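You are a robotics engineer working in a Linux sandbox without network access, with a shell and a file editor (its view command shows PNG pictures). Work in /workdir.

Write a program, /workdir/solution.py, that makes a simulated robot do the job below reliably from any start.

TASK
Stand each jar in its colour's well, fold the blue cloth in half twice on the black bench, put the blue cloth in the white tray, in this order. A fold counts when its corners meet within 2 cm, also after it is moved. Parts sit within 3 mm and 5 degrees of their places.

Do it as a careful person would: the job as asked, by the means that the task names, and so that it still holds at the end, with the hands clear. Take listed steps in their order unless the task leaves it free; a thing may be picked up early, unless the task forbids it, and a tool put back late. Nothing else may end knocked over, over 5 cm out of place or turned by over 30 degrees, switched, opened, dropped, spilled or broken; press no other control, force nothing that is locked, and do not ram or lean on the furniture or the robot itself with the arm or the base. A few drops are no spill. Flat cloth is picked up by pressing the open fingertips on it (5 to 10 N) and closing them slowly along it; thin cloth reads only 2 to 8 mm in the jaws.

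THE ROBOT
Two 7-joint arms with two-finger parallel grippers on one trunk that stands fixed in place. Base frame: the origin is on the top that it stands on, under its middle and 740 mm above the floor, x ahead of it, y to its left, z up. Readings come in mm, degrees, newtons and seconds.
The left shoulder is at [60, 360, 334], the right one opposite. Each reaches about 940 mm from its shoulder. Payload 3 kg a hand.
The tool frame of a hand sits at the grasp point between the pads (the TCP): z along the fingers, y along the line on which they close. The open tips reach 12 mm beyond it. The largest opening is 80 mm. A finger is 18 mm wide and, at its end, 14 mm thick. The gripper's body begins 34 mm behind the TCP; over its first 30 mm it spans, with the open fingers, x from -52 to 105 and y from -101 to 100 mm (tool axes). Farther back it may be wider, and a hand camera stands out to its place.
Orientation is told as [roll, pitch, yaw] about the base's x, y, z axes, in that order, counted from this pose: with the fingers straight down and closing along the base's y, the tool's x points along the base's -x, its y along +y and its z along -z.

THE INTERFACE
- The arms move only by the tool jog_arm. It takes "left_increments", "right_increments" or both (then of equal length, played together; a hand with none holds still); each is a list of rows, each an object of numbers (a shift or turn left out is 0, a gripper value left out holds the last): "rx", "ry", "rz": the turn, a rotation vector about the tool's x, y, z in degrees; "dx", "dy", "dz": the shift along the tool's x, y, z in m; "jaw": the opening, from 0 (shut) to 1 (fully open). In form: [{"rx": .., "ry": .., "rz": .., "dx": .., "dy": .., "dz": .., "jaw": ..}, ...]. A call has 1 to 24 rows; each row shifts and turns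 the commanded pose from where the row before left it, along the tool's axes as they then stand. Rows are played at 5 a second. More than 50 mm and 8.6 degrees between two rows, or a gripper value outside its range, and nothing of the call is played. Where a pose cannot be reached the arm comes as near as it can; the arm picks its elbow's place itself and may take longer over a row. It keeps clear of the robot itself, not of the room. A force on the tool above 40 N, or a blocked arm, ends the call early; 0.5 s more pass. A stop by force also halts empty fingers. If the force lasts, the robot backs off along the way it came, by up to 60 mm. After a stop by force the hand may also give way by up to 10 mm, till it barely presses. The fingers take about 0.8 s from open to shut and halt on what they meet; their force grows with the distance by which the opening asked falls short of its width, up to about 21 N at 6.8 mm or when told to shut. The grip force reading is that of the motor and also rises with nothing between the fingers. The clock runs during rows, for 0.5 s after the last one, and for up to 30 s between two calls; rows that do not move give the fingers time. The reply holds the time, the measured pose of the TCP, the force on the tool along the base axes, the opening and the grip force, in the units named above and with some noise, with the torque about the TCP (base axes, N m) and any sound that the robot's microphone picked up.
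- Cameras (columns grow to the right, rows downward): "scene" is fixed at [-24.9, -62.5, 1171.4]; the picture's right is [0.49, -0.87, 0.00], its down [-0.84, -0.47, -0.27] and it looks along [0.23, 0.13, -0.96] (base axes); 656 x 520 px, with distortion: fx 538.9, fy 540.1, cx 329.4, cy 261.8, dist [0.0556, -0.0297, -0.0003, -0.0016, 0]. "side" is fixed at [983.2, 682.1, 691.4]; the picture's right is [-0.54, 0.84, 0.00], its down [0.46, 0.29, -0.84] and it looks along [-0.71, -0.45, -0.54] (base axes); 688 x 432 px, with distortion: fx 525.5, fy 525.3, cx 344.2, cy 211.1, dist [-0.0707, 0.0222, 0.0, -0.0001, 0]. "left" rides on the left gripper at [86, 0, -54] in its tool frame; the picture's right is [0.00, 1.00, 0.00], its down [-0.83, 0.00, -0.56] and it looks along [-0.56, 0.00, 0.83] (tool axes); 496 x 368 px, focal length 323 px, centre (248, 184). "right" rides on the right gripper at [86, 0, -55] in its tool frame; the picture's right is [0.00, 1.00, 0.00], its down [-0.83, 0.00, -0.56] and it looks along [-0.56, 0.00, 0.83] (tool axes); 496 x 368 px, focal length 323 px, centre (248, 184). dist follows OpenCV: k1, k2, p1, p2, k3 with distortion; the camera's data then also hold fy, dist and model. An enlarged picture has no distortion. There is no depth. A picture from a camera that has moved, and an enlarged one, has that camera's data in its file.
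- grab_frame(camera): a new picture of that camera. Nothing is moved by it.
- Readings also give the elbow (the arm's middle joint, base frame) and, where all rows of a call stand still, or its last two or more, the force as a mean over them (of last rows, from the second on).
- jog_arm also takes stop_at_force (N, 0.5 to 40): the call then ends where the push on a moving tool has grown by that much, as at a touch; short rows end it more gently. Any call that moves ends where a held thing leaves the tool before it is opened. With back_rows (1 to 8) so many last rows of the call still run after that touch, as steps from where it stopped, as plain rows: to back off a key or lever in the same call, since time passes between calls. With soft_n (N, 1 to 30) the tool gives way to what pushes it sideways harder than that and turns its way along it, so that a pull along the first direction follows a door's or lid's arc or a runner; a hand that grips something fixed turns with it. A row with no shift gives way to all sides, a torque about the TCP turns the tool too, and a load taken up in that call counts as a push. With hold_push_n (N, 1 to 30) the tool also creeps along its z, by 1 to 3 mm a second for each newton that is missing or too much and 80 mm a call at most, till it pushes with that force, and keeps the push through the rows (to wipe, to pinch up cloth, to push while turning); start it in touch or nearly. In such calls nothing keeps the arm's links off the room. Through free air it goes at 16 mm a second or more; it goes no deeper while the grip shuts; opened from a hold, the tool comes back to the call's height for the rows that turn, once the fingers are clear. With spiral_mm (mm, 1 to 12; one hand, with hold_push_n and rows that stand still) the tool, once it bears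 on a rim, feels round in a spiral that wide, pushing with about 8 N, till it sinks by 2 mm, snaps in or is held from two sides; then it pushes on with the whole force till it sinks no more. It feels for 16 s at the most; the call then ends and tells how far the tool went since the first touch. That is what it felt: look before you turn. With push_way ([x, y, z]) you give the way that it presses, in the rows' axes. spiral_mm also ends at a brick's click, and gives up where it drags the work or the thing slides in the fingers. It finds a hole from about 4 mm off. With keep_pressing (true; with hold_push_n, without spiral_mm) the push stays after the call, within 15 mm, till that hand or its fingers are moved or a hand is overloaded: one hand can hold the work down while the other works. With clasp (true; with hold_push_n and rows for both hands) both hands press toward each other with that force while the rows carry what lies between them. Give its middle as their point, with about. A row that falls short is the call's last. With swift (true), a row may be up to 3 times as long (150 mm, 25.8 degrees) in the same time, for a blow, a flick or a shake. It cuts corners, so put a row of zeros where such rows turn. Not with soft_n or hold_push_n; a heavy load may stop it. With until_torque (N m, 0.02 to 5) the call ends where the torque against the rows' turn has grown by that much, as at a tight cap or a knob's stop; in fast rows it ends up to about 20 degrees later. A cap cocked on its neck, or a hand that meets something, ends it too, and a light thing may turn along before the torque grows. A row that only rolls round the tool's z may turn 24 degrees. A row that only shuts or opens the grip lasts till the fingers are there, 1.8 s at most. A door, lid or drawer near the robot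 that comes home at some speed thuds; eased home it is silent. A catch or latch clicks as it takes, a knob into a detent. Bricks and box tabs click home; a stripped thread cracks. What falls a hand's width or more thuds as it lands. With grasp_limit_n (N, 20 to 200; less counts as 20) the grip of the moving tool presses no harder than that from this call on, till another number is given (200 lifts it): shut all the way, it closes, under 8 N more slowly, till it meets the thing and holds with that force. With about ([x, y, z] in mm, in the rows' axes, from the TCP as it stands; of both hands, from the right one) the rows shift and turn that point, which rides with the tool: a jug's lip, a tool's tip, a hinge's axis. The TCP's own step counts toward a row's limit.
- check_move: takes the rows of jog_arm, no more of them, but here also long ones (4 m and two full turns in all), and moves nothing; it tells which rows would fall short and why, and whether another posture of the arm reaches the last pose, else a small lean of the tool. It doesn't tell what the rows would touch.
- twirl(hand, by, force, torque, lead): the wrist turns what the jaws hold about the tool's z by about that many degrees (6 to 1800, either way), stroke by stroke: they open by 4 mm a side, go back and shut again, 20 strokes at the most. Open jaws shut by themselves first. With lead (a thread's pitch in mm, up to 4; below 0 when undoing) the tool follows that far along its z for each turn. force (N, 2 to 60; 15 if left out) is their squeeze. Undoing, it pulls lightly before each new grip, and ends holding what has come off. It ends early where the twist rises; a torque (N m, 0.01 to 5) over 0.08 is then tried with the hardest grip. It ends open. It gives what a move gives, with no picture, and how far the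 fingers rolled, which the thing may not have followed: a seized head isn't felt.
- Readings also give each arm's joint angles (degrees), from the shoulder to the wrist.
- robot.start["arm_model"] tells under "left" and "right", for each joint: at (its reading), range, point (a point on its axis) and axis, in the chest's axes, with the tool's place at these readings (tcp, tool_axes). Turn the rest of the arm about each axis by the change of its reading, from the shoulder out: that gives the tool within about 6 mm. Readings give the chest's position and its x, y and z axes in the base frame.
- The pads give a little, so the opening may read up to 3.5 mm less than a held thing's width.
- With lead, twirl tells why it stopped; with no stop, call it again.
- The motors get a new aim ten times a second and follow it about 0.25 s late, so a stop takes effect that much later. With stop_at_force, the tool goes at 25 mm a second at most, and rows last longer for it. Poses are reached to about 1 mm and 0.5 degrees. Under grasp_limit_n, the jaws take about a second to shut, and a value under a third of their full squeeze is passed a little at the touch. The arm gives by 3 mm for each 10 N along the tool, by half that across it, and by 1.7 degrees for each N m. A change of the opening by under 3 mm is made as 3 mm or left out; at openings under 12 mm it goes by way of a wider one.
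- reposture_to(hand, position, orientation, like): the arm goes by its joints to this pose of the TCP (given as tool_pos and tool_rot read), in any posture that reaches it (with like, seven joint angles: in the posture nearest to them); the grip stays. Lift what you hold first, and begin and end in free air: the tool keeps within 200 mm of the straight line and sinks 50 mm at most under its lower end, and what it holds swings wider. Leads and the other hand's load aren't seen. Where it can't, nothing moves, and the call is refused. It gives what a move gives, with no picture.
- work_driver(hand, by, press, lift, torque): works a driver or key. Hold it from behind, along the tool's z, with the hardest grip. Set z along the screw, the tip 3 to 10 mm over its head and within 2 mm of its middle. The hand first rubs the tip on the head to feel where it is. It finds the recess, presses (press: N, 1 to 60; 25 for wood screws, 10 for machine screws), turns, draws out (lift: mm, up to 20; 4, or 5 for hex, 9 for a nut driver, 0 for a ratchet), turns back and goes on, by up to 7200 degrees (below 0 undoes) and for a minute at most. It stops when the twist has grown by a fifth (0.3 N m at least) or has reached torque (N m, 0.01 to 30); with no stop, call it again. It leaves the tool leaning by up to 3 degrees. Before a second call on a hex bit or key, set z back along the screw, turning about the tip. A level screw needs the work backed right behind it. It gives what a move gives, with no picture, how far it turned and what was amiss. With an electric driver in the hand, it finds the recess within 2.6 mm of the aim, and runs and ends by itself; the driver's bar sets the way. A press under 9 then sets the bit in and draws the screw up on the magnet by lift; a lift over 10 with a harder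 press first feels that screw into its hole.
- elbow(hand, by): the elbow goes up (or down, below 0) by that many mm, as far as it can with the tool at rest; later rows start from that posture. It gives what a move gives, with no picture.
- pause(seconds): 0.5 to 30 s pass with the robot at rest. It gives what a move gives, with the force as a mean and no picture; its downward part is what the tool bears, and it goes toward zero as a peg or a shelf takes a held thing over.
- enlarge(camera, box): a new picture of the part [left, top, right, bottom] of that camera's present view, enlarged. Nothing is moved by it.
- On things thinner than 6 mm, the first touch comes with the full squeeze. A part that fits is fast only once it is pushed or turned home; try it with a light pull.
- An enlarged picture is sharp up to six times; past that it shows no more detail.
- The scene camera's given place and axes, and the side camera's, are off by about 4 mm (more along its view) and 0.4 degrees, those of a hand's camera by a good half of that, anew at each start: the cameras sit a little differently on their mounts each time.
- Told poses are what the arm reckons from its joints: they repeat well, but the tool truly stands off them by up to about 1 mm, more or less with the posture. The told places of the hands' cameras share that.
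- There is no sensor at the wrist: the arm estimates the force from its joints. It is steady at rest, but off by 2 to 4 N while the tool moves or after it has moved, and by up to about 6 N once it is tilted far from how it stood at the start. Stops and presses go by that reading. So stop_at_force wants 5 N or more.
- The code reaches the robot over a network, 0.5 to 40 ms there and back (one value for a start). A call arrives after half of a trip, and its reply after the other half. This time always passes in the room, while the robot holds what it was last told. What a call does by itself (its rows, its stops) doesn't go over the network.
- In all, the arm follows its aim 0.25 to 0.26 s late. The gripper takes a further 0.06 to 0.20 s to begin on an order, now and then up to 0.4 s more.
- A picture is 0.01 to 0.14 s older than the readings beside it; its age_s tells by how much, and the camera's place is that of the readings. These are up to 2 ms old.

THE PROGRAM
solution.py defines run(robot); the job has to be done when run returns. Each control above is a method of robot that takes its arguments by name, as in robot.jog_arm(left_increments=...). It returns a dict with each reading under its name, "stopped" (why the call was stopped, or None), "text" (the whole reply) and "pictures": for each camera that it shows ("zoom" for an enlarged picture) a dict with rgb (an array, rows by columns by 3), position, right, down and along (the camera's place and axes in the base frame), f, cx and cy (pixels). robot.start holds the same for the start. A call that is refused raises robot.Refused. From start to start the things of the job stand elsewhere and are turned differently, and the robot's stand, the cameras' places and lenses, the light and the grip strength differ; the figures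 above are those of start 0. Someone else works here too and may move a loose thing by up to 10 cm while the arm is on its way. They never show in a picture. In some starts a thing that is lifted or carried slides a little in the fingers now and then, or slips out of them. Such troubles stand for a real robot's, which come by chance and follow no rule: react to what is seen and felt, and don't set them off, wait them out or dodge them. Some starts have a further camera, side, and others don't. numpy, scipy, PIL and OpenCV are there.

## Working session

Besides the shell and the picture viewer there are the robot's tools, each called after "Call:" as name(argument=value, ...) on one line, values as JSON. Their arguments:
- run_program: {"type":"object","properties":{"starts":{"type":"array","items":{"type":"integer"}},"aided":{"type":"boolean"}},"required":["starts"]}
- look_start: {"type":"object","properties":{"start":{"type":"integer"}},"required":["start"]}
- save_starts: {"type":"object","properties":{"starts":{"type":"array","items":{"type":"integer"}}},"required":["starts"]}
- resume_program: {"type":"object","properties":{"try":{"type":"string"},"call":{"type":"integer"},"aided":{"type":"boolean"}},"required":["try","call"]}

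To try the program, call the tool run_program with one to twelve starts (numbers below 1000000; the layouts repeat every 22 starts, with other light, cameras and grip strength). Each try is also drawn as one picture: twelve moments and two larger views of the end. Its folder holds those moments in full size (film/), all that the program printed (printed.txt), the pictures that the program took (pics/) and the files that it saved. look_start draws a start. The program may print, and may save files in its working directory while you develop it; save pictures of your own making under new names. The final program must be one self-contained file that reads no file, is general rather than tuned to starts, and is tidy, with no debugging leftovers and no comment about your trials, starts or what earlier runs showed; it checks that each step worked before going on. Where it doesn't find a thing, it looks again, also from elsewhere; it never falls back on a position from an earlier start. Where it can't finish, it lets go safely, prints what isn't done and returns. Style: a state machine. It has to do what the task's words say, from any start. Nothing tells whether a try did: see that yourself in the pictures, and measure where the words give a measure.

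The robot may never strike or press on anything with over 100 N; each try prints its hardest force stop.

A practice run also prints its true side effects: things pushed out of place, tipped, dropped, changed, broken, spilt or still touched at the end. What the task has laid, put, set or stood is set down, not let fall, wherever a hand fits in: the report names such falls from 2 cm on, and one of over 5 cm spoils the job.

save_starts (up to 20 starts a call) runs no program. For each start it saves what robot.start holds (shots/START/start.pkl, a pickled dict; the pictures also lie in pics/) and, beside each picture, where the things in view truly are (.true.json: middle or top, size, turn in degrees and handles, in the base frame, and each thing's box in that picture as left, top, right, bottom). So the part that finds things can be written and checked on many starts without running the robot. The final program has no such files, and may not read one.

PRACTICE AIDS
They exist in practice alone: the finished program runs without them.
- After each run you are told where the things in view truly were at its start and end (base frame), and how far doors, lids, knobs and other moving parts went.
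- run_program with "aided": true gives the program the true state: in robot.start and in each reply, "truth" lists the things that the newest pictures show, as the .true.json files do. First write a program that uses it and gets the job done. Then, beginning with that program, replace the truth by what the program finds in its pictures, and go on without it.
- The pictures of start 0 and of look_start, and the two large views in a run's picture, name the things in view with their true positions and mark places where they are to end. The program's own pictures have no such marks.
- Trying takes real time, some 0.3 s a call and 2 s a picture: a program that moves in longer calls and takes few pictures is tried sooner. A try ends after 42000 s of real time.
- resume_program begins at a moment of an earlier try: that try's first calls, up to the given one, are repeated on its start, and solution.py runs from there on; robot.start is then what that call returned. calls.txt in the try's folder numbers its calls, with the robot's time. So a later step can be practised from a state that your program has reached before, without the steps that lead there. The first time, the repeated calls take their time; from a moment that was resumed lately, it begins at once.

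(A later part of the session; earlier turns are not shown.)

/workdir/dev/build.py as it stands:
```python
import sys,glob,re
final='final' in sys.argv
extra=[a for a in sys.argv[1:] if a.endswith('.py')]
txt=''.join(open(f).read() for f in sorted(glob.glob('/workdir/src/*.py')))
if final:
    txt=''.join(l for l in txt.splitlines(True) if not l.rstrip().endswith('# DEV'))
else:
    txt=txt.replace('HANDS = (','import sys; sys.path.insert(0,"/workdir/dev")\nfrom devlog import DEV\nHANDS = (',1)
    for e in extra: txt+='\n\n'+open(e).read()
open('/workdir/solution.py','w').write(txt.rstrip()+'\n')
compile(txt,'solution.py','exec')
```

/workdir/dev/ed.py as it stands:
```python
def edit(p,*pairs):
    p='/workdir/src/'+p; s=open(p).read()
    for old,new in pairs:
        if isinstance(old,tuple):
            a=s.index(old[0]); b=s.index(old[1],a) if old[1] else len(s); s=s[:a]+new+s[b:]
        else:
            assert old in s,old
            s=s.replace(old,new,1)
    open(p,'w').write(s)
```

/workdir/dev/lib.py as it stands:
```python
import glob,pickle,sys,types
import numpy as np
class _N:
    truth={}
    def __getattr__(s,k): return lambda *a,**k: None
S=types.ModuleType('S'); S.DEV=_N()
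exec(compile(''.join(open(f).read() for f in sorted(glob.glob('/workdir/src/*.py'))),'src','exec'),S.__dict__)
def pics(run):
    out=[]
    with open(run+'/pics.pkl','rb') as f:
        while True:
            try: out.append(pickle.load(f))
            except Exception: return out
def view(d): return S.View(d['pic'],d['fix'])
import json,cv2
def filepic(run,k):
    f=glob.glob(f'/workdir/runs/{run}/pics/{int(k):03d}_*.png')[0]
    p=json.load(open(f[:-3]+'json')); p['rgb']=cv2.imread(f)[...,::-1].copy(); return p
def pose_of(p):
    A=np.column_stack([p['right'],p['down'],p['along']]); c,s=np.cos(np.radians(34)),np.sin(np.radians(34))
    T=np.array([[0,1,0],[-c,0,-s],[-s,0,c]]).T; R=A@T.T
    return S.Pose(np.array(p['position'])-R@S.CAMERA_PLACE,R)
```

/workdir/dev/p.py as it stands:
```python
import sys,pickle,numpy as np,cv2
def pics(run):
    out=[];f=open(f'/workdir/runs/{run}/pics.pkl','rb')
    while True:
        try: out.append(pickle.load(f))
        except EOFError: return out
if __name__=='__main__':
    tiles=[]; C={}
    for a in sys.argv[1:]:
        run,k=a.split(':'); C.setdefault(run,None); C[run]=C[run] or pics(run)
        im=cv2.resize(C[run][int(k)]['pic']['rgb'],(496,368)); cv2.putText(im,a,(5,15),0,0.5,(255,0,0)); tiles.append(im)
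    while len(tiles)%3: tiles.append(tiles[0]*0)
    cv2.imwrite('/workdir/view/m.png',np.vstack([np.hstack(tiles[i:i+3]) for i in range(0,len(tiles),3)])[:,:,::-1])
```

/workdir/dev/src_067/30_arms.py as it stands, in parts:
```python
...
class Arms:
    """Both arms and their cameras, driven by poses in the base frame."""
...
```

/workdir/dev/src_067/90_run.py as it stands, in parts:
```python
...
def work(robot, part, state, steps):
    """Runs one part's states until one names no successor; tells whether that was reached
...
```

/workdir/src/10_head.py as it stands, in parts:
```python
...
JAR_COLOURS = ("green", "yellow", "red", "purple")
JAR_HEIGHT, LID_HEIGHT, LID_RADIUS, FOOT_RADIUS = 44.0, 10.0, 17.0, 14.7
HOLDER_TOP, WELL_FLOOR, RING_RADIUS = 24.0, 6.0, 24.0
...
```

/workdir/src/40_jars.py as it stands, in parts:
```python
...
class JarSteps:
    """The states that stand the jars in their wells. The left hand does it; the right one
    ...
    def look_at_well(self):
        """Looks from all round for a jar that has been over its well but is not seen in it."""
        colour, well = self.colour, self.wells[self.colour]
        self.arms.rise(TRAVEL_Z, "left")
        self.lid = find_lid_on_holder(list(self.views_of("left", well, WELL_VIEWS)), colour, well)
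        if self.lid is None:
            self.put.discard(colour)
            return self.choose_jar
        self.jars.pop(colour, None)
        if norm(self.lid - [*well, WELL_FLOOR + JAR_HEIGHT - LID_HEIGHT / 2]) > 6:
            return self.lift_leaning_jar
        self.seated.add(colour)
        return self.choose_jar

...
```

```bash
cd /workdir; grep -v "^  pic" runs/069_start102/log.txt | sed 's/ q\[[^]]*\] R .*//' | cut -c1-150 | grep -v "^  t" | head -70; sed -n '/STATE lift_leaning/,/STATE grasp_jar/p' runs/069_start102/log.txt | sed 's/ R \[.*//' | cut -c1-130 | head -30
```

```text
STATE recover
STATE survey
untwisted left [-19.7, -7.8, 12.6, 121.2, -2.8, 99.8, -7.6] [-8.972626614896393, 0, 0, 135, 0, 45, -8.972626614896393]
survey ['green', 'yellow', 'red', 'purple'] [] {'yellow', 'purple', 'red'}
STATE calibrate
STATE choose_jar
STATE look_at_well
carved 5 1770 [184.2 -43.5  48.2]
STATE lift_leaning_jar
STATE bring_jar_nearer
STATE approach_jar
STATE grasp_jar
STATE grasp_lying_jar
lying [277.7  -9. ] -133.99999999999997 [277.8  -8.1] False left
STATE approach_jar
STATE grasp_jar
STATE grasp_lying_jar
lying [450.6 -10.3] 176.0 [451.7  -9.9] True left
STATE approach_jar
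STATE grasp_jar
grasp green [449.8 -10.1] [450.   -9.6]
STATE carry_jar
STATE seat_jar
seat green [196. -30.] [194.5 -29.2] [-0.  -0.1] 0.0
STATE release_jar
released green {'yellow', 'purple', 'red', 'green'} {} {'rough paste jar': ([196.0, -210.0, 28.0], 0), 'coarse paste jar': ([196.0, -149.0, 28.0], 0),
STATE choose_jar
STATE check_jars
check {'green': array([194.6, -29.2]), 'yellow': array([195.2, -89. ]), 'red': array([ 195.7, -149.1]), 'purple': array([ 196.2, -208.7])} {'yellow', 
carved 5 4888 [194.3 -27.6  48.8]
WARN arms 160 [4.9 0.8]
carved 5 5797 [194.4 -87.1  48.7]
   check left hand would fall short: row 1, 2 (row 1: the arm would meet the other arm; short by 12.0 mm and 12.0 degrees; no clear posture reaches th
carved 4 5671 [ 194.9 -146.3   48.6]
   check left hand would fall short: row 2 (row 2: the arm would meet the other arm; short by 11.0 mm and 15.0 degrees; no clear posture reaches the l
   check left hand would fall short: row 2 (row 2: the arm would meet the other arm; short by 17.0 mm and 19.0 degrees; no clear posture reaches the l
carved 3 3582 [ 195.  -208.    47.6]
STATE lift_leaning_jar
  t208.5 (9s) L [183,-43,86][0,0,-131] F[1,0,1] o59.4 q[20,15,47,150,-31,22,-36]
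  t209.7 (4s) L [184,-43,78][0,0,-131] F[0,1,1] o45.5 q[22,17,44,150,-34,21,-34]
  t211.4 (6s) L [184,-43,48][0,0,-131] F[1,-1,1] o45.5 q[29,22,35,148,-43,19,-27]
  t212.3 (5s) L [184,-43,48][0,0,-131] F[1,-1,2] o33.3 q[29,22,35,148,-43,19,-27]
  t214.3 (12s) L [184,-43,100][0,-28,-131] F[0,1,0] o33.3 q[-12,32,67,158,-17,4,-64]
STATE bring_jar_nearer
  t216.4 (14s) L [310,11,47][0,-28,-131] F[0,2,1] o33.3 q[-20,41,54,149,-23,12,-79]
  t218.1 (10s) L [310,11,41][0,-28,-131] F[1,1,1] o33.0 q[-18,41,53,149,-24,11,-79]
  t219.2 (6s) L [310,11,41][0,-28,-131] F[1,1,1] o60.1 q[-18,41,53,149,-24,11,-79]
  t219.9 (2s) L [324,27,80][0,-28,-131] F[0,1,1] o60.1 q[-31,38,64,151,-22,18,-81]
  t220.8 (3s) L [323,28,130][0,-28,-131] F[1,1,0] o60.1 q[-44,36,79,152,-19,25,-80]
STATE approach_jar
  t222.7 (6s) L [310,10,85][0,0,-105] F[0,0,1] o60.1 q[0,18,49,148,-35,24,-25]
STATE grasp_jar
```

View /workdir/runs/069_start102/film.png

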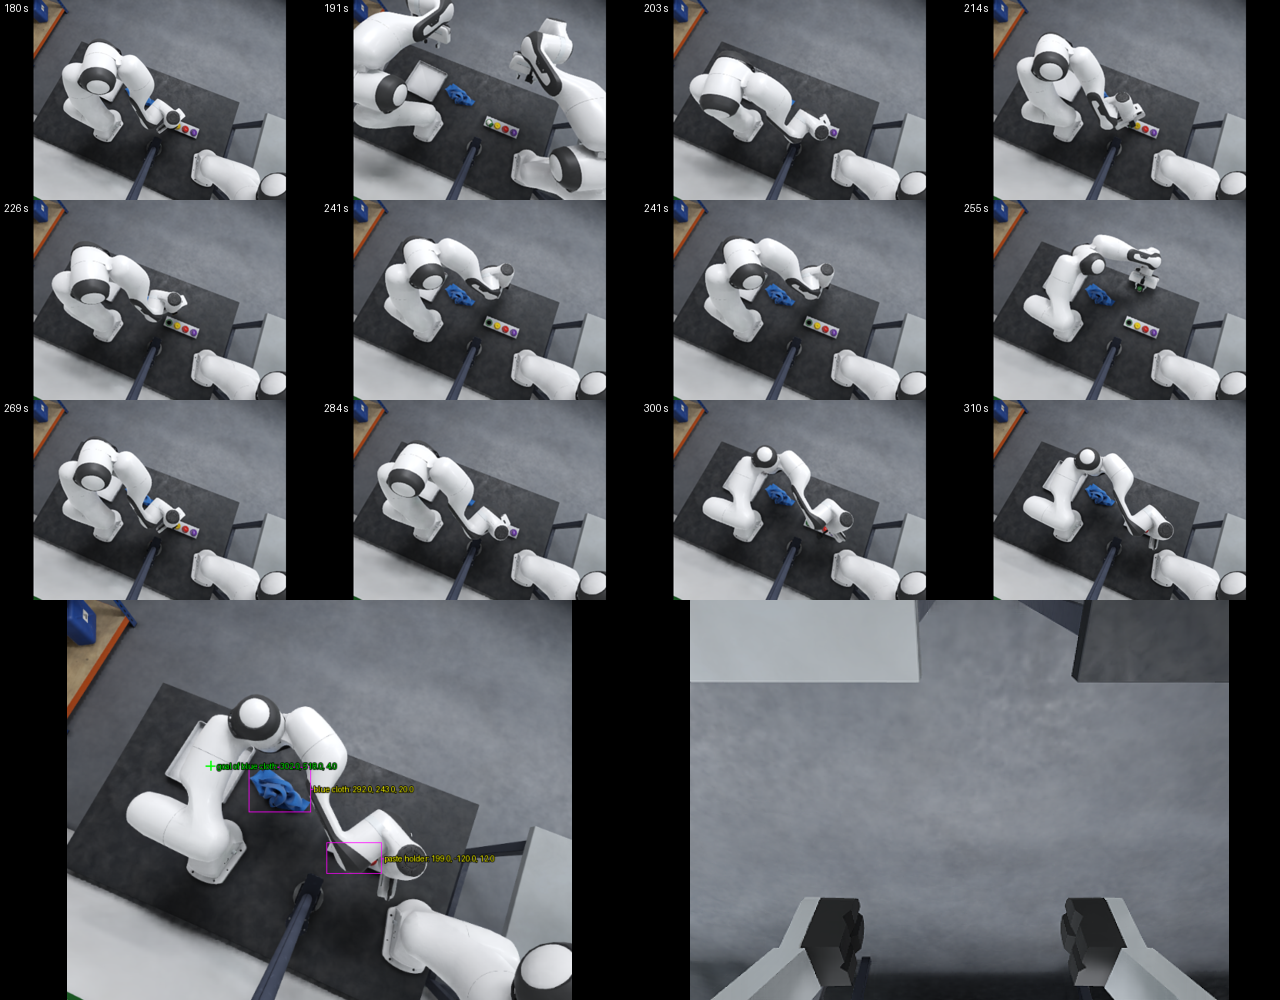

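```bash
cd /workdir && cat > /tmp/e6.py <<'EOF'
import sys; sys.path.insert(0,'dev')
from ed import edit
edit('40_jars.py',
 ('''[*well, WELL_FLOOR + JAR_HEIGHT - LID_HEIGHT / 2]) > 6:''','''[*well, WELL_FLOOR + JAR_HEIGHT - 2]) > 7:'''))
EOF
python3 /tmp/e6.py; cat > dev/x16.py <<'EOF'
def run(robot):
    arms = Arms(robot); J = JarSteps(arms); J.put = set(JAR_COLOURS[1:]); J.seated = set(J.put); J.hand = "left"; J.colour = "green"
    J.wells = {c: np.array([196.0, -30.0 - 60 * k]) for k, c in enumerate(JAR_COLOURS)}
    arms.fix = {"right": np.zeros(6), "left": np.array([-1.887, 2.12, 0.425, -0.162, -0.162, -0.061])}
    print(work(robot, J, J.seat_jar, 24))
EOF
python3 dev/build.py dev/x16.py
```

```text
(no output)
```

Call:
resume_program(try="067_start102", call=139, aided=true)

```text
start 102: the program ran to its end; ended at 164 s after 25 calls; force stops 0; side effects: none; picture: runs/070_start102/film.png
truly, at the start (base frame, mm): rough paste jar middle [350.0, -33.0, 22.0], turned 43.0 degrees; coarse paste jar middle [293.0, 35.0, 22.0], turned -97.0 degrees; medium paste jar middle [435.0, -144.0, 22.0], turned 85.0 degrees; fine paste jar middle [416.0, -248.0, 22.0], turned -21.0 degrees; blue cloth middle [292.0, 243.0, 20.0], its own corners [[304.0, 122.0, 1.0], [262.0, 256.0, 1.0], [320.0, 348.0, 1.0], [306.0, 327.0, 32.0]], 20% lying open; black bench top [150.0, 200.0, 0.0], turned 90.0 degrees; tray top [302.0, 518.0, 4.0], turned 85.0 degrees; white tray middle [302.0, 518.0, 15.0], turned 85.0 degrees
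truly, at the end (base frame, mm): rough paste jar middle [196.0, -210.0, 28.0], turned 26.0 degrees; coarse paste jar middle [196.0, -150.0, 28.0], turned -112.0 degrees; medium paste jar middle [196.0, -90.0, 28.0], turned 70.0 degrees; fine paste jar middle [196.0, -30.0, 28.0], turned 164.0 degrees; blue cloth middle [292.0, 243.0, 20.0], its own corners [[304.0, 122.0, 1.0], [262.0, 256.0, 1.0], [320.0, 348.0, 1.0], [306.0, 327.0, 32.0]], 20% lying open; black bench top [150.0, 200.0, 0.0], turned 90.0 degrees; tray top [302.0, 518.0, 4.0], turned 85.0 degrees; paste holder middle [200.0, -120.0, 12.0], turned 90.0 degrees
True
```

```bash
cd /workdir; grep -v "^  pic" runs/070_start102/log.txt | sed 's/ R \[.*//' | cut -c1-130 | head -24; python3 dev/build.py
```

```text
STATE seat_jar
seat green [196. -30.] [196.  -29.5] [4.1 7.6] 11.5
STATE bring_jar_nearer
  t143.8 (454s) L [310,10,59][0,0,-120] F[0,0,0] o32.7 q[-12,32,56,144,-61,31,-23]
  t145.5 (8s) L [310,10,49][0,0,-120] F[0,0,0] o32.7 q[-10,34,54,144,-63,30,-21]
  t146.6 (5s) L [310,10,49][0,0,-120] F[0,0,0] o59.7 q[-10,34,54,144,-63,30,-21]
  t147.3 (2s) L [310,10,95][0,0,-120] F[1,1,-1] o59.7 q[-19,28,66,147,-52,32,-29]
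  t148.0 (2s) L [310,10,130][0,0,-120] F[1,-1,0] o59.7 q[-31,25,79,148,-45,36,-34]
STATE approach_jar
  t149.3 (4s) L [310,10,86][0,0,-105] F[0,1,1] o59.7 q[-14,25,60,147,-50,29,-15]
STATE grasp_jar
  t150.1 (2s) L [312,11,62][0,0,-105] F[1,0,3] o59.7 q[-8,28,53,146,-56,27,-11]
  t151.7 (3s) L [312,11,39][0,0,-105] F[0,1,0] o59.7 q[-3,32,47,144,-62,26,-7]
grasp green [312.   11.4] [312.3  12. ]
  t153.3 (7s) L [312,11,38][0,0,-105] F[0,1,0] o32.7 q[-3,32,47,144,-62,26,-7]
STATE carry_jar
  t154.7 (6s) L [291,-30,82][0,0,-120] F[0,1,-1] o32.7 q[-8,31,59,142,-54,33,-23]
  t156.0 (5s) L [196,-29,83][0,0,-120] F[1,1,-1] o32.7 q[-2,26,63,150,-54,28,-11]
STATE seat_jar
seat green [196.  -29.5] [195.9 -29.7] [-0.2 -0.4] 0.0
  t156.7 (4s) L [196,-29,67][0,0,-120] F[-1,1,1] o32.7 q[3,28,57,149,-58,27,-8]
  t158.2 (7s) L [196,-29,56][0,0,-120] F[0,0,0] o32.7 q[4,30,55,148,-62,27,-6]
  t159.9 (6s) L [196,-29,45][0,0,-120] F[0,1,0] o32.7 q[7,32,52,147,-65,27,-4]
STATE release_jar
```

Call:
run_program(starts=[101,103,105,106,107,108,109,110,111,112,114,115], aided=false)

```text
start 101: the program ran to its end; ended at 622 s after 400 calls; force stops 1, the hardest at 40 N; side effects: none; picture: runs/071_start101/film.png
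truly, at the start (base frame, mm): rough paste jar middle [379.0, -88.0, 22.0], turned 0.0 degrees; coarse paste jar middle [198.0, -287.0, 22.0], turned -145.0 degrees; medium paste jar middle [334.0, -218.0, 22.0], turned -38.0 degrees; fine paste jar middle [310.0, -38.0, 22.0], turned -144.0 degrees; blue cloth middle [327.0, 195.0, 24.0], its own corners [[317.0, 86.0, 1.0], [287.0, 211.0, 1.0], [361.0, 308.0, 1.0], [311.0, 187.0, 51.0]], 20% lying open; black bench top [150.0, 200.0, 0.0], turned 90.0 degrees; tray top [363.0, 520.0, 4.0], turned 82.0 degrees; white tray middle [363.0, 520.0, 15.0], turned 82.0 degrees
truly, at the end (base frame, mm): rough paste jar middle [196.0, -211.0, 28.0], turned -16.0 degrees; coarse paste jar middle [196.0, -150.0, 28.0], turned -145.0 degrees; medium paste jar middle [196.0, -91.0, 28.0], turned -53.0 degrees; fine paste jar middle [196.0, -31.0, 28.0], turned -112.0 degrees; blue cloth middle [361.0, 528.0, 9.0], its own corners [[301.0, 610.0, 11.0], [299.0, 609.0, 9.0], [305.0, 618.0, 9.0], [298.0, 612.0, 8.0]], 27% lying open; black bench top [150.0, 200.0, 0.0], turned 90.0 degrees; tray top [363.0, 520.0, 4.0], turned 82.0 degrees; white tray middle [363.0, 520.0, 15.0], turned 82.0 degrees
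Setback in take_neighbour: the hands would come too close

start 103: the program ran to its end; ended at 384 s after 268 calls; force stops 0; side effects: none; picture: runs/071_start103/film.png
truly, at the start (base frame, mm): rough paste jar middle [233.0, -299.0, 22.0], turned 120.0 degrees; coarse paste jar middle [385.0, -209.0, 22.0], turned 76.0 degrees; medium paste jar middle [279.0, -171.0, 22.0], turned -148.0 degrees; fine paste jar middle [358.0, -288.0, 22.0], turned 136.0 degrees; blue cloth middle [366.0, 153.0, 21.0], its own corners [[307.0, 49.0, 1.0], [325.0, 187.0, 1.0], [405.0, 241.0, 1.0], [403.0, 194.0, 46.0]], 24% lying open; black bench top [150.0, 200.0, 0.0], turned 90.0 degrees; tray top [279.0, 529.0, 4.0], turned 110.0 degrees
truly, at the end (base frame, mm): rough paste jar middle [196.0, -210.0, 28.0], turned 44.0 degrees; coarse paste jar middle [196.0, -150.0, 28.0], turned 60.0 degrees; medium paste jar middle [196.0, -90.0, 28.0], turned -88.0 degrees; fine paste jar middle [196.0, -30.0, 28.0], turned 121.0 degrees; blue cloth middle [274.0, 535.0, 8.0], its own corners [[183.0, 590.0, 9.0], [180.0, 585.0, 5.0], [182.0, 577.0, 10.0], [183.0, 583.0, 10.0]], 27% lying open; black bench top [150.0, 200.0, 0.0], turned 90.0 degrees; tray top [279.0, 529.0, 4.0], turned 110.0 degrees; white tray middle [279.0, 529.0, 15.0], turned 110.0 degrees

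start 105: the program ran to its end; ended at 1305 s after 728 calls; force stops 13, the hardest at 40 N; side effects: pk cloth is still touched; picture: runs/071_start105/film.png
truly, at the start (base frame, mm): rough paste jar middle [376.0, 93.0, 22.0], turned -125.0 degrees; coarse paste jar middle [195.0, 70.0, 22.0], turned -62.0 degrees; medium paste jar middle [426.0, -190.0, 22.0], turned 175.0 degrees; fine paste jar middle [379.0, 12.0, 22.0], turned 1.0 degrees; blue cloth middle [348.0, 245.0, 23.0], its own corners [[324.0, 113.0, 1.0], [315.0, 251.0, 1.0], [412.0, 333.0, 1.0], [346.0, 311.0, 60.0]], 20% lying open; black bench top [150.0, 200.0, 0.0], turned 90.0 degrees; tray top [224.0, 579.0, 4.0], turned 117.0 degrees; white tray middle [224.0, 579.0, 15.0], turned 117.0 degrees
truly, at the end (base frame, mm): rough paste jar middle [196.0, -210.0, 28.0], turned -169.0 degrees; coarse paste jar middle [196.0, -150.0, 28.0], turned -79.0 degrees; medium paste jar middle [196.0, -90.0, 28.0], turned 169.0 degrees; fine paste jar middle [196.0, -30.0, 28.0], turned -12.0 degrees; blue cloth middle [345.0, 26.0, 6.0], its own corners [[311.0, 130.0, 4.0], [289.0, -92.0, 16.0], [488.0, -119.0, 1.0], [464.0, 187.0, 14.0]], 75% lying open; black bench top [150.0, 200.0, 0.0], turned 90.0 degrees; tray top [224.0, 579.0, 4.0], turned 117.0 degrees; paste holder middle [200.0, -120.0, 12.0], turned 90.0 degrees
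: a move ended early: stopped in row 5 (left hand): the force on the tool passed its limit at 40 N (the readings are from after the stop); the commanded pose is now the measured one
Setback in pick_up: a move ended early: stopped in row 2 (right hand): the force on the tool passed its limit at 40 N (the readings are from after the stop); the commanded pose is now the measured one
Setback in pick_up: a move ended early: stopped in row 2 (right hand): the force on the tool passed its limit at 40 N (the readings are from after the stop); the commanded pose is now the measured one
Setback in pick_up: a move ended early: stopped in row 2 (right hand): the force on the tool passed its limit at 40 N (the readings are from after the stop); the commanded pose is now the measured one
Setback in pick_up: a move ended early: stopped in row 2 (right hand): the force on the tool passed its limit at 40 N (the readings are from after the stop); the commanded pose is now the measured one
Setback in pick_up: a move ended early: stopped in row 2 (right hand): the force on the tool passed its limit at 40 N (the readings are from after the stop); the commanded pose is now the measured one
Setback in pick_up: a move ended early: stopped in row 2 (right hand): the force on the tool passed its limit at 40 N (the readings are from after the stop); the commanded pose is now the measured one
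Setback in pick_up: a move ended early: stopped in row 2 (right hand): the force on the tool passed its limit at 40 N (the readings are from after the stop); the commanded pose is now the measured one
Setback in pick_up: a move ended early: stopped in row 2 (right hand): the force on the tool passed its limit at 40 N (the readings are from after the stop); the commanded pose is now the measured one
Setback in pick_up: a move ended early: stopped in row 2 (right hand): the force on the tool passed its limit at 40 N (the readings are from after the stop); the commanded pose is now the measured one
Setback in pick_up: a move ended early: stopped in row 2 (right hand): the force on the tool passed its limit at 40 N (the readings are from after the stop); the commanded pose is now the measured one
Setback in pick_up: a move ended early: stopped in row 2 (right hand): the force on the tool passed its limit at 40 N (the readings are from after the stop); the commanded pose is now the measured one
Setback in lay_in: a move ended early: fell short
Not done: the cloth is not folded twice and in the tray.

start 106: the program ran to its end; ended at 515 s after 338 calls; force stops 1, the hardest at 40 N; side effects: none; picture: runs/071_start106/film.png
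truly, at the start (base frame, mm): rough paste jar middle [277.0, -219.0, 22.0], turned -94.0 degrees; coarse paste jar middle [246.0, -307.0, 22.0], turned -79.0 degrees; medium paste jar middle [454.0, 29.0, 22.0], turned 46.0 degrees; fine paste jar middle [166.0, 131.0, 22.0], turned 53.0 degrees; blue cloth middle [359.0, 218.0, 21.0], its own corners [[336.0, 104.0, 1.0], [309.0, 231.0, 3.0], [375.0, 321.0, 1.0], [329.0, 242.0, 58.0]], 19% lying open; black bench top [150.0, 200.0, 0.0], turned 90.0 degrees; tray top [297.0, 576.0, 4.0], turned 87.0 degrees; white tray middle [297.0, 576.0, 15.0], turned 87.0 degrees; paste holder middle [200.0, -120.0, 12.0], turned 90.0 degrees
truly, at the end (base frame, mm): rough paste jar middle [196.0, -210.0, 28.0], turned -34.0 degrees; coarse paste jar middle [196.0, -150.0, 28.0], turned -94.0 degrees; medium paste jar middle [197.0, -90.0, 28.0], turned 28.0 degrees; fine paste jar middle [196.0, -30.0, 28.0], turned 38.0 degrees; blue cloth middle [293.0, 582.0, 8.0], its own corners [[227.0, 664.0, 5.0], [226.0, 661.0, 10.0], [229.0, 667.0, 8.0], [230.0, 664.0, 7.0]], 27% lying open; black bench top [150.0, 200.0, 0.0], turned 90.0 degrees; tray top [297.0, 576.0, 4.0], turned 87.0 degrees; white tray middle [297.0, 576.0, 15.0], turned 87.0 degrees
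Setback in turn_strip: a move ended early: stopped in row 14 (left hand): the force on the tool passed its limit at 40 N (the readings are from after the stop); the commanded pose is now the measured one

start 107: the program ran to its end; ended at 413 s after 280 calls; force stops 0; side effects: none; picture: runs/071_start107/film.png
truly, at the start (base frame, mm): rough paste jar middle [392.0, -116.0, 22.0], turned 175.0 degrees; coarse paste jar middle [354.0, 63.0, 22.0], turned -58.0 degrees; medium paste jar middle [371.0, -27.0, 22.0], turned 102.0 degrees; fine paste jar middle [419.0, -212.0, 22.0], turned 176.0 degrees; blue cloth middle [290.0, 237.0, 21.0], its own corners [[292.0, 124.0, 1.0], [233.0, 231.0, 2.0], [285.0, 332.0, 1.0], [275.0, 230.0, 71.0]], 20% lying open; black bench top [150.0, 200.0, 0.0], turned 90.0 degrees; tray top [373.0, 504.0, 4.0], turned 91.0 degrees; white tray middle [373.0, 504.0, 15.0], turned 91.0 degrees
truly, at the end (base frame, mm): rough paste jar middle [195.0, -210.0, 28.0], turned 161.0 degrees; coarse paste jar middle [195.0, -150.0, 28.0], turned -73.0 degrees; medium paste jar middle [195.0, -90.0, 28.0], turned 86.0 degrees; fine paste jar middle [195.0, -30.0, 28.0], turned 161.0 degrees; blue cloth middle [365.0, 511.0, 8.0], its own corners [[301.0, 592.0, 6.0], [298.0, 591.0, 9.0], [296.0, 589.0, 10.0], [295.0, 589.0, 5.0]], 27% lying open; black bench top [150.0, 200.0, 0.0], turned 90.0 degrees; tray top [373.0, 504.0, 4.0], turned 91.0 degrees; white tray middle [373.0, 504.0, 15.0], turned 91.0 degrees

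start 108: the program ran to its end; ended at 593 s after 377 calls; force stops 4, the hardest at 40 N; side effects: none; picture: runs/071_start108/film.png
truly, at the start (base frame, mm): rough paste jar middle [357.0, -146.0, 22.0], turned -139.0 degrees; coarse paste jar middle [343.0, 45.0, 22.0], turned 163.0 degrees; medium paste jar middle [212.0, -279.0, 22.0], turned -179.0 degrees; fine paste jar middle [438.0, 53.0, 22.0], turned -173.0 degrees; blue cloth middle [300.0, 273.0, 23.0], its own corners [[308.0, 160.0, 3.0], [275.0, 294.0, 1.0], [338.0, 380.0, 1.0], [260.0, 310.0, 43.0]], 19% lying open; black bench top [150.0, 200.0, 0.0], turned 90.0 degrees; tray top [327.0, 533.0, 4.0], turned 80.0 degrees; white tray middle [327.0, 533.0, 15.0], turned 80.0 degrees
truly, at the end (base frame, mm): rough paste jar middle [196.0, -210.0, 28.0], turned -154.0 degrees; coarse paste jar middle [196.0, -150.0, 28.0], turned 147.0 degrees; medium paste jar middle [196.0, -90.0, 28.0], turned -178.0 degrees; fine paste jar middle [196.0, -31.0, 28.0], turned 171.0 degrees; blue cloth middle [322.0, 536.0, 8.0], its own corners [[266.0, 621.0, 13.0], [273.0, 625.0, 14.0], [273.0, 629.0, 8.0], [266.0, 627.0, 7.0]], 27% lying open; black bench top [150.0, 200.0, 0.0], turned 90.0 degrees; tray top [327.0, 533.0, 4.0], turned 80.0 degrees; white tray middle [327.0, 533.0, 15.0], turned 80.0 degrees

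start 109: the program ran to its end; ended at 449 s after 303 calls; force stops 4, the hardest at 40 N; side effects: none; picture: runs/071_start109/film.png
truly, at the start (base frame, mm): rough paste jar middle [357.0, -109.0, 22.0], turned 41.0 degrees; coarse paste jar middle [362.0, -319.0, 22.0], turned 70.0 degrees; medium paste jar middle [335.0, -24.0, 22.0], turned 172.0 degrees; fine paste jar middle [479.0, -167.0, 22.0], turned 72.0 degrees; blue cloth middle [354.0, 251.0, 27.0], its own corners [[350.0, 123.0, 1.0], [336.0, 265.0, 1.0], [414.0, 336.0, 1.0], [335.0, 333.0, 32.0]], 19% lying open; tray top [370.0, 554.0, 4.0], turned 81.0 degrees; white tray middle [370.0, 554.0, 15.0], turned 81.0 degrees
truly, at the end (base frame, mm): rough paste jar middle [195.0, -210.0, 28.0], turned 26.0 degrees; coarse paste jar middle [196.0, -151.0, 28.0], turned 54.0 degrees; medium paste jar middle [195.0, -90.0, 28.0], turned 157.0 degrees; fine paste jar middle [196.0, -30.0, 28.0], turned 57.0 degrees; blue cloth middle [363.0, 559.0, 8.0], its own corners [[318.0, 649.0, 6.0], [309.0, 650.0, 5.0], [310.0, 648.0, 11.0], [313.0, 652.0, 10.0]], 27% lying open; black bench top [150.0, 200.0, 0.0], turned 90.0 degrees; tray top [370.0, 554.0, 4.0], turned 81.0 degrees; white tray middle [370.0, 554.0, 15.0], turned 81.0 degrees

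start 110: the program ran to its end; ended at 611 s after 389 calls; force stops 0; side effects: none; picture: runs/071_start110/film.png
truly, at the start (base frame, mm): rough paste jar middle [458.0, -19.0, 22.0], turned 77.0 degrees; coarse paste jar middle [306.0, 77.0, 22.0], turned -15.0 degrees; medium paste jar middle [220.0, -320.0, 22.0], turned -169.0 degrees; fine paste jar middle [330.0, -69.0, 22.0], turned 76.0 degrees; blue cloth middle [294.0, 280.0, 19.0], its own corners [[286.0, 163.0, 1.0], [239.0, 288.0, 1.0], [284.0, 389.0, 1.0], [322.0, 305.0, 61.0]], 26% lying open; black bench top [150.0, 200.0, 0.0], turned 90.0 degrees; tray top [339.0, 538.0, 4.0], turned 101.0 degrees; white tray middle [339.0, 538.0, 15.0], turned 101.0 degrees
truly, at the end (base frame, mm): rough paste jar middle [196.0, -210.0, 28.0], turned 62.0 degrees; coarse paste jar middle [196.0, -150.0, 28.0], turned -30.0 degrees; medium paste jar middle [196.0, -90.0, 28.0], turned -153.0 degrees; fine paste jar middle [196.0, -30.0, 28.0], turned 61.0 degrees; blue cloth middle [333.0, 543.0, 8.0], its own corners [[248.0, 604.0, 9.0], [248.0, 603.0, 5.0], [252.0, 607.0, 6.0], [248.0, 606.0, 7.0]], 27% lying open; black bench top [150.0, 200.0, 0.0], turned 90.0 degrees; tray top [339.0, 538.0, 4.0], turned 101.0 degrees; white tray middle [339.0, 538.0, 15.0], turned 101.0 degrees
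Setback in take_neighbour: a move ended early: fell short

start 111: the program ran to its end; ended at 424 s after 290 calls; force stops 0; side effects: none; picture: runs/071_start111/film.png
truly, at the start (base frame, mm): rough paste jar middle [262.0, -353.0, 22.0], turned -28.0 degrees; coarse paste jar middle [475.0, -121.0, 22.0], turned -122.0 degrees; medium paste jar middle [258.0, 77.0, 22.0], turned -80.0 degrees; fine paste jar middle [428.0, -6.0, 22.0], turned 133.0 degrees; blue cloth middle [354.0, 193.0, 21.0], its own corners [[333.0, 72.0, 1.0], [316.0, 200.0, 1.0], [420.0, 287.0, 1.0], [416.0, 233.0, 49.0]], 22% lying open; black bench top [150.0, 200.0, 0.0], turned 90.0 degrees; tray top [295.0, 574.0, 4.0], turned 59.0 degrees; white tray middle [295.0, 574.0, 15.0], turned 59.0 degrees
truly, at the end (base frame, mm): rough paste jar middle [196.0, -210.0, 28.0], turned -29.0 degrees; coarse paste jar middle [196.0, -150.0, 28.0], turned -137.0 degrees; medium paste jar middle [196.0, -90.0, 28.0], turned -50.0 degrees; fine paste jar middle [196.0, -30.0, 28.0], turned 118.0 degrees; blue cloth middle [296.0, 583.0, 8.0], its own corners [[272.0, 684.0, 10.0], [269.0, 684.0, 7.0], [279.0, 687.0, 7.0], [272.0, 685.0, 9.0]], 27% lying open; black bench top [150.0, 200.0, 0.0], turned 90.0 degrees; tray top [295.0, 574.0, 4.0], turned 59.0 degrees; white tray middle [295.0, 574.0, 15.0], turned 59.0 degrees

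start 112: the program ran to its end; ended at 385 s after 265 calls; force stops 2, the hardest at 40 N; side effects: none; picture: runs/071_start112/film.png
truly, at the start (base frame, mm): rough paste jar middle [489.0, -231.0, 22.0], turned -152.0 degrees; coarse paste jar middle [383.0, -220.0, 22.0], turned 175.0 degrees; medium paste jar middle [315.0, -358.0, 22.0], turned 173.0 degrees; fine paste jar middle [324.0, -114.0, 22.0], turned 96.0 degrees; blue cloth middle [288.0, 226.0, 20.0], its own corners [[326.0, 103.0, 1.0], [266.0, 227.0, 1.0], [322.0, 335.0, 3.0], [256.0, 296.0, 43.0]], 21% lying open; black bench top [150.0, 150.0, 0.0], turned 90.0 degrees; tray top [296.0, 463.0, 4.0], turned 105.0 degrees; white tray middle [296.0, 463.0, 15.0], turned 105.0 degrees
truly, at the end (base frame, mm): rough paste jar middle [197.0, -260.0, 28.0], turned -168.0 degrees; coarse paste jar middle [196.0, -200.0, 28.0], turned 160.0 degrees; medium paste jar middle [197.0, -140.0, 28.0], turned 159.0 degrees; fine paste jar middle [196.0, -81.0, 28.0], turned 81.0 degrees; blue cloth middle [288.0, 465.0, 8.0], its own corners [[206.0, 526.0, 7.0], [199.0, 519.0, 5.0], [200.0, 518.0, 12.0], [200.0, 523.0, 10.0]], 27% lying open; black bench top [150.0, 150.0, 0.0], turned 90.0 degrees; tray top [296.0, 463.0, 4.0], turned 105.0 degrees; white tray middle [296.0, 463.0, 15.0], turned 105.0 degrees

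start 114: the program ran to its end; ended at 518 s after 346 calls; force stops 0; side effects: none; picture: runs/071_start114/film.png
truly, at the start (base frame, mm): rough paste jar middle [246.0, 75.0, 23.0], turned -139.0 degrees; coarse paste jar middle [296.0, -350.0, 22.0], turned -60.0 degrees; medium paste jar middle [317.0, 22.0, 22.0], turned -111.0 degrees; fine paste jar middle [426.0, -206.0, 22.0], turned 172.0 degrees; blue cloth middle [266.0, 177.0, 20.0], its own corners [[261.0, 82.0, 1.0], [228.0, 200.0, 1.0], [238.0, 293.0, 1.0], [267.0, 243.0, 26.0]], 24% lying open; black bench top [150.0, 150.0, 0.0], turned 90.0 degrees; tray top [305.0, 498.0, 4.0], turned 55.0 degrees; white tray middle [305.0, 498.0, 15.0], turned 55.0 degrees
truly, at the end (base frame, mm): rough paste jar middle [195.0, -260.0, 28.0], turned -108.0 degrees; coarse paste jar middle [196.0, -200.0, 28.0], turned -75.0 degrees; medium paste jar middle [195.0, -140.0, 28.0], turned -125.0 degrees; fine paste jar middle [195.0, -80.0, 28.0], turned 158.0 degrees; blue cloth middle [301.0, 508.0, 8.0], its own corners [[296.0, 612.0, 8.0], [295.0, 610.0, 7.0], [290.0, 614.0, 5.0], [289.0, 610.0, 10.0]], 27% lying open; black bench top [150.0, 150.0, 0.0], turned 90.0 degrees; tray top [305.0, 498.0, 4.0], turned 55.0 degrees; white tray middle [305.0, 498.0, 15.0], turned 55.0 degrees

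start 115: the program ran to its end; ended at 474 s after 316 calls; force stops 0; side effects: none; picture: runs/071_start115/film.png
truly, at the start (base frame, mm): rough paste jar middle [280.0, -317.0, 22.0], turned 120.0 degrees; coarse paste jar middle [466.0, -224.0, 22.0], turned -179.0 degrees; medium paste jar middle [378.0, -10.0, 22.0], turned 118.0 degrees; fine paste jar middle [382.0, -102.0, 22.0], turned 131.0 degrees; blue cloth middle [263.0, 199.0, 22.0], its own corners [[306.0, 86.0, 1.0], [248.0, 208.0, 1.0], [272.0, 300.0, 1.0], [255.0, 261.0, 27.0]], 22% lying open; black bench top [150.0, 200.0, 0.0], turned 90.0 degrees; tray top [291.0, 564.0, 4.0], turned 98.0 degrees
truly, at the end (base frame, mm): rough paste jar middle [197.0, -210.0, 28.0], turned 105.0 degrees; coarse paste jar middle [197.0, -150.0, 28.0], turned 166.0 degrees; medium paste jar middle [197.0, -91.0, 28.0], turned 103.0 degrees; fine paste jar middle [197.0, -30.0, 28.0], turned 116.0 degrees; blue cloth middle [289.0, 566.0, 8.0], its own corners [[209.0, 636.0, 8.0], [208.0, 630.0, 10.0], [205.0, 634.0, 5.0], [212.0, 633.0, 7.0]], 27% lying open; black bench top [150.0, 200.0, 0.0], turned 90.0 degrees; tray top [291.0, 564.0, 4.0], turned 98.0 degrees; white tray middle [291.0, 564.0, 15.0], turned 98.0 degrees
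```

```bash
cd /workdir; grep -n "STATE\|TROUBLE" runs/071_start105/log.txt | sed 's/STATE //' | cut -c1-60 | awk -F: '{printf "%s:%s ",$1,substr($2,1,16)}' | cut -c1-3500; echo; n=$(grep -n TROUBLE runs/071_start105/log.txt | sed -n 1p | cut -d: -f1); sed -n "$((n-16)),$((n+6))p" runs/071_start105/log.txt | cut -c1-230
```

```text
1:survey 6:calibrate 29:choose_jar 30:approach_jar 32:grasp_jar 39:carry_jar 42:seat_jar 48:release_jar 53:choose_jar 54:approach_jar 56:grasp_jar 63:carry_jar 66:seat_jar 72:release_jar 77:choose_jar 78:approach_jar 80:grasp_jar 87:carry_jar 90:seat_jar 96:release_jar 101:choose_jar 102:approach_jar 104:grasp_jar 111:carry_jar 114:seat_jar 120:release_jar 125:choose_jar 126:check_jars 130:look_for_tray 135:inspect 140:pick_up 161:draw_out 166:take_tail 184:draw_out 189:take_tail 201:lay_in 210:take_neighbour 223:lay_in 235:take_neighbour 254:draw_out 257:take_tail 279:lay_in 288:take_neighbour 301:lay_in 310:take_neighbour 323:lay_in 333:take_neighbour 339:inspect 349:take_front_edge 354:TROUBLE Trouble( 355:recover 359:inspect 368:pick_up 373:TROUBLE Trouble( 374:recover 378:inspect 386:pick_up 391:TROUBLE Trouble( 392:recover 396:inspect 404:pick_up 409:TROUBLE Trouble( 410:recover 413:inspect 421:pick_up 426:TROUBLE Trouble( 427:recover 430:inspect 438:pick_up 443:TROUBLE Trouble( 444:recover 447:inspect 455:pick_up 460:TROUBLE Trouble( 461:recover 464:inspect 472:pick_up 478:TROUBLE Trouble( 479:recover 482:inspect 490:pick_up 495:TROUBLE Trouble( 496:recover 499:inspect 507:pick_up 512:TROUBLE Trouble( 513:recover 516:inspect 524:pick_up 529:TROUBLE Trouble( 530:recover 533:inspect 541:pick_up 546:TROUBLE Trouble( 547:recover 550:inspect 558:pick_up 588:draw_out 593:take_tail 625:lay_in 634:take_neighbour 647:lay_in 656:take_neighbour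 669:lay_in 672:TROUBLE Trouble( 673:recover 678:draw_out 686:take_tail 698:lay_in 711:take_neighbour 734:lay_in 746:take_neighbour 765:draw_out 771:take_tail 801:draw_out 806:take_tail 818:lay_in 827:take_neighbour 865:draw_out 870:take_tail 888:draw_out 893:take_tail 911:draw_out 914:take_tail 932:draw_out 935:take_tail 947:lay_in 956:take_neighbour 969:lay_in 978:take_neighbour 991:lay_in 1000:take_neighbour 

  t410.6 (4s) L [420,60,326][0,18,-90] F[-2,0,-2] o79.4 q[18,-6,26,125,-10,74,-43] R [272,-116,143][0,0,90] F[1,1,0] o43.4 q[6,-22,53,168,36,31,-66] 
STATE inspect
WARN posture right -123 [-7.0, -35.8, 28.3, 145.8, 17.5, 67.8, -80.2] [400.7, -201.0, 351.5]
  t413.0 (5s) L [420,59,326][0,18,-90] F[-2,1,-2] o79.4 q[18,-6,26,125,-10,74,-43] R [401,-201,352][0,0,90] F[-1,2,0] o79.4 q[-7,-36,28,146,18,68,-80] 
  pic 56 right
hangs? 2164 97
  t415.9 (8s) L [420,60,326][0,18,-90] F[-2,1,-2] o79.4 q[18,-6,26,125,-10,74,-43] R [521,-479,359][0,0,90] F[0,1,-1] o79.4 q[-22,-14,7,129,2,64,-106] 
  t418.8 (7s) L [432,32,377][0,34,0] F[-2,-1,-2] o79.4 q[14,8,21,102,16,99,34] R [521,-479,359][0,0,90] F[1,1,-1] o79.4 q[-22,-14,7,129,2,64,-106] 
  pic 57 left
view 528.9784333617253 79 [[483, -105], [440, 209], [225, 176], [236, -157]]
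inspect 316.46140559169453 True 3 True 79
STATE take_front_edge
front {'left': array([442.8, 194.1]), 'right': array([480.9, -89.5])}
  t423.5 (12s) L [385,176,27][0,0,-82] F[-1,1,0] o29.7 q[20,18,5,158,-19,5,-39] R [420,-88,27][0,0,98] F[1,2,-1] o30.1 q[12,26,20,143,-33,16,-36] 
  t424.6 (8s) L [385,176,14][0,0,-82] F[-2,1,4] o29.7 q[22,21,3,157,-20,3,-38] R [421,-87,14][0,0,98] F[0,-1,13] o30.1 q[14,28,17,142,-35,14,-35] 
  t426.1 (16s) L [407,179,14][0,0,-84] F[-2,0,6] o29.7 q[19,22,4,154,-20,5,-41] R [434,-86,14][0,0,97] F[-1,1,2] o30.1 q[13,29,18,140,-34,15,-35] stopped in row 5 (left hand): the force on the tool passed its limit at 40 N (the re
TROUBLE Trouble('a move ended early: stopped in row 5 (left hand): the force on the tool passed its limit at 40 N (the readings are from after the stop); the commanded pose is now the measured one')
STATE recover
  t427.0 (10s) L [407,179,14][0,0,-84] F[-2,1,3] o43.8 q[19,22,4,154,-20,5,-41] R [434,-86,14][0,0,97] F[-1,1,0] o43.8 q[13,29,18,140,-34,15,-35] 
  t428.1 (7s) L [406,179,140][0,0,-84] F[-2,-1,-2] o43.8 q[6,-4,22,158,4,26,-59] R [434,-86,140][0,0,97] F[0,2,0] o44.1 q[-2,7,37,145,-9,30,-54] 
  t428.9 (2s) L [406,178,139][0,0,-84] F[-2,-1,-2] o43.8 q[6,-4,22,158,4,26,-59] R [434,-86,140][0,0,97] F[1,2,0] o44.1 q[-2,7,37,144,-9,30,-54]  right hand out of reach, approached as far as the arm can=row 1
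STATE inspect
WARN posture right -120 [-0.8, -34.8, 23.2, 146.5, 14.3, 66.5, -77.3] [399.0, -200.4, 352.0]
```

```bash
cd /workdir && sed -n "362,392p" runs/071_start105/log.txt | cut -c1-200; python3 dev/p.py 071_start105:57 071_start105:59 071_start105:60 2>&1 | tail -1; python3 - <<'EOF'
import sys; sys.path.insert(0,'/workdir/dev')
from lib import *
P=pics('/workdir/runs/071_start105')
for k in (57,59,60,61,62): print(k,P[k]['cam'],P[k]['read']['clock'])
EOF
```

```text
  pic 58 right
hangs? 2255 148
  t434.5 (7s) L [406,178,139][0,0,-84] F[-2,-1,-2] o43.8 q[6,-4,22,158,4,26,-59] R [519,-480,360][0,0,90] F[1,0,0] o80.1 q[-16,-14,1,130,0,64,-105] 
  t438.0 (8s) L [430,28,377][0,34,0] F[-1,0,0] o79.8 q[7,8,29,102,16,99,35] R [519,-480,360][0,0,90] F[1,0,0] o80.1 q[-16,-14,1,130,0,64,-105] 
  pic 59 left
view 529.2150748731464 81 [[499, -104], [455, 209], [240, 179], [241, -151]]
STATE pick_up
  t441.1 (8s) L [520,480,360][0,0,-90] F[-3,-1,1] o79.8 q[-5,-14,-10,130,-2,64,-103] R [519,-480,360][0,0,90] F[1,1,1] o80.1 q[-16,-14,1,130,0,64,-105] 
  t444.4 (8s) L [519,480,360][0,0,-90] F[-2,-1,1] o79.8 q[-5,-14,-9,130,-3,64,-102] R [264,-126,104][0,0,107] F[0,0,1] o45.8 q[15,-10,40,172,21,17,-72] 
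  pic 60 right
  t446.5 (8s) L [520,480,360][0,0,-90] F[-2,0,0] o79.8 q[-5,-14,-9,130,-2,64,-102] R [266,-120,36][0,0,99] F[1,0,6] o46.2 q[18,14,18,164,-52,5,-12] stopped in row 2 (right hand): the force on the tool
TROUBLE Trouble('a move ended early: stopped in row 2 (right hand): the force on the tool passed its limit at 40 N (the readings are from after the stop); the commanded pose is now the measured one')
STATE recover
  t448.4 (6s) L [520,480,360][0,0,-90] F[-2,0,0] o43.8 q[-5,-14,-9,130,-2,64,-102] R [266,-121,38][0,0,99] F[2,0,-1] o43.0 q[19,13,17,164,-53,5,-11] 
  t450.1 (4s) L [520,480,360][0,0,-90] F[-2,0,0] o43.8 q[-5,-14,-9,130,-2,64,-102] R [266,-121,140][1,1,99] F[2,4,-1] o43.0 q[8,-22,50,169,33,32,-73] 
  t451.1 (2s) L [520,480,360][0,0,-90] F[-2,0,0] o43.8 q[-5,-14,-9,130,-2,64,-102] R [266,-121,140][1,1,99] F[0,3,0] o43.0 q[14,-20,43,169,27,30,-68]  right hand out of reach, approached as far as the
STATE inspect
  t453.6 (6s) L [520,480,360][0,0,-90] F[-2,0,0] o43.8 q[-5,-14,-9,130,-2,64,-102] R [401,-199,353][0,0,90] F[1,2,-2] o80.1 q[2,-34,21,146,12,66,-76] 
  pic 61 right
hangs? 2082 122
  t456.5 (7s) L [520,480,360][0,0,-90] F[-2,0,0] o43.8 q[-5,-14,-9,130,-2,64,-102] R [520,-478,361][0,0,90] F[1,1,-2] o80.1 q[-13,-14,-2,129,0,64,-104] 
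  t460.7 (10s) L [433,32,376][0,34,1] F[-1,0,-2] o79.8 q[9,8,26,102,16,99,35] R [520,-478,360][0,0,90] F[2,1,-2] o80.1 q[-13,-14,-2,129,0,64,-104] 
  pic 62 left
view 529.3095542158197 81 [[499, -104], [456, 209], [240, 179], [242, -152]]
STATE pick_up
  t464.6 (10s) L [521,478,358][0,0,-90] F[-1,-2,0] o79.8 q[-3,-14,-11,130,-2,64,-102] R [520,-478,360][0,0,90] F[2,1,-1] o80.1 q[-13,-14,-2,129,0,64,-104] 
  t468.8 (10s) L [521,478,358][0,0,-90] F[-1,-1,0] o79.8 q[-3,-14,-11,130,-2,64,-102] R [266,-128,103][0,0,108] F[0,1,0] o45.8 q[19,-9,35,172,17,16,-71] 
  pic 63 right
  t470.5 (6s) L [521,478,358][0,0,-90] F[-1,-1,-1] o79.8 q[-3,-14,-11,130,-2,64,-102] R [267,-122,36][0,0,99] F[-1,0,7] o46.5 q[24,13,12,165,-49,3,-14] stopped in row 2 (right hand): the force on the 
TROUBLE Trouble('a move ended early: stopped in row 2 (right hand): the force on the tool passed its limit at 40 N (the readings are from after the stop); the commanded pose is now the measured one')
STATE recover
57 left 418.8
59 left 438.0
60 right 444.4
61 right 453.6
62 left 460.7
```

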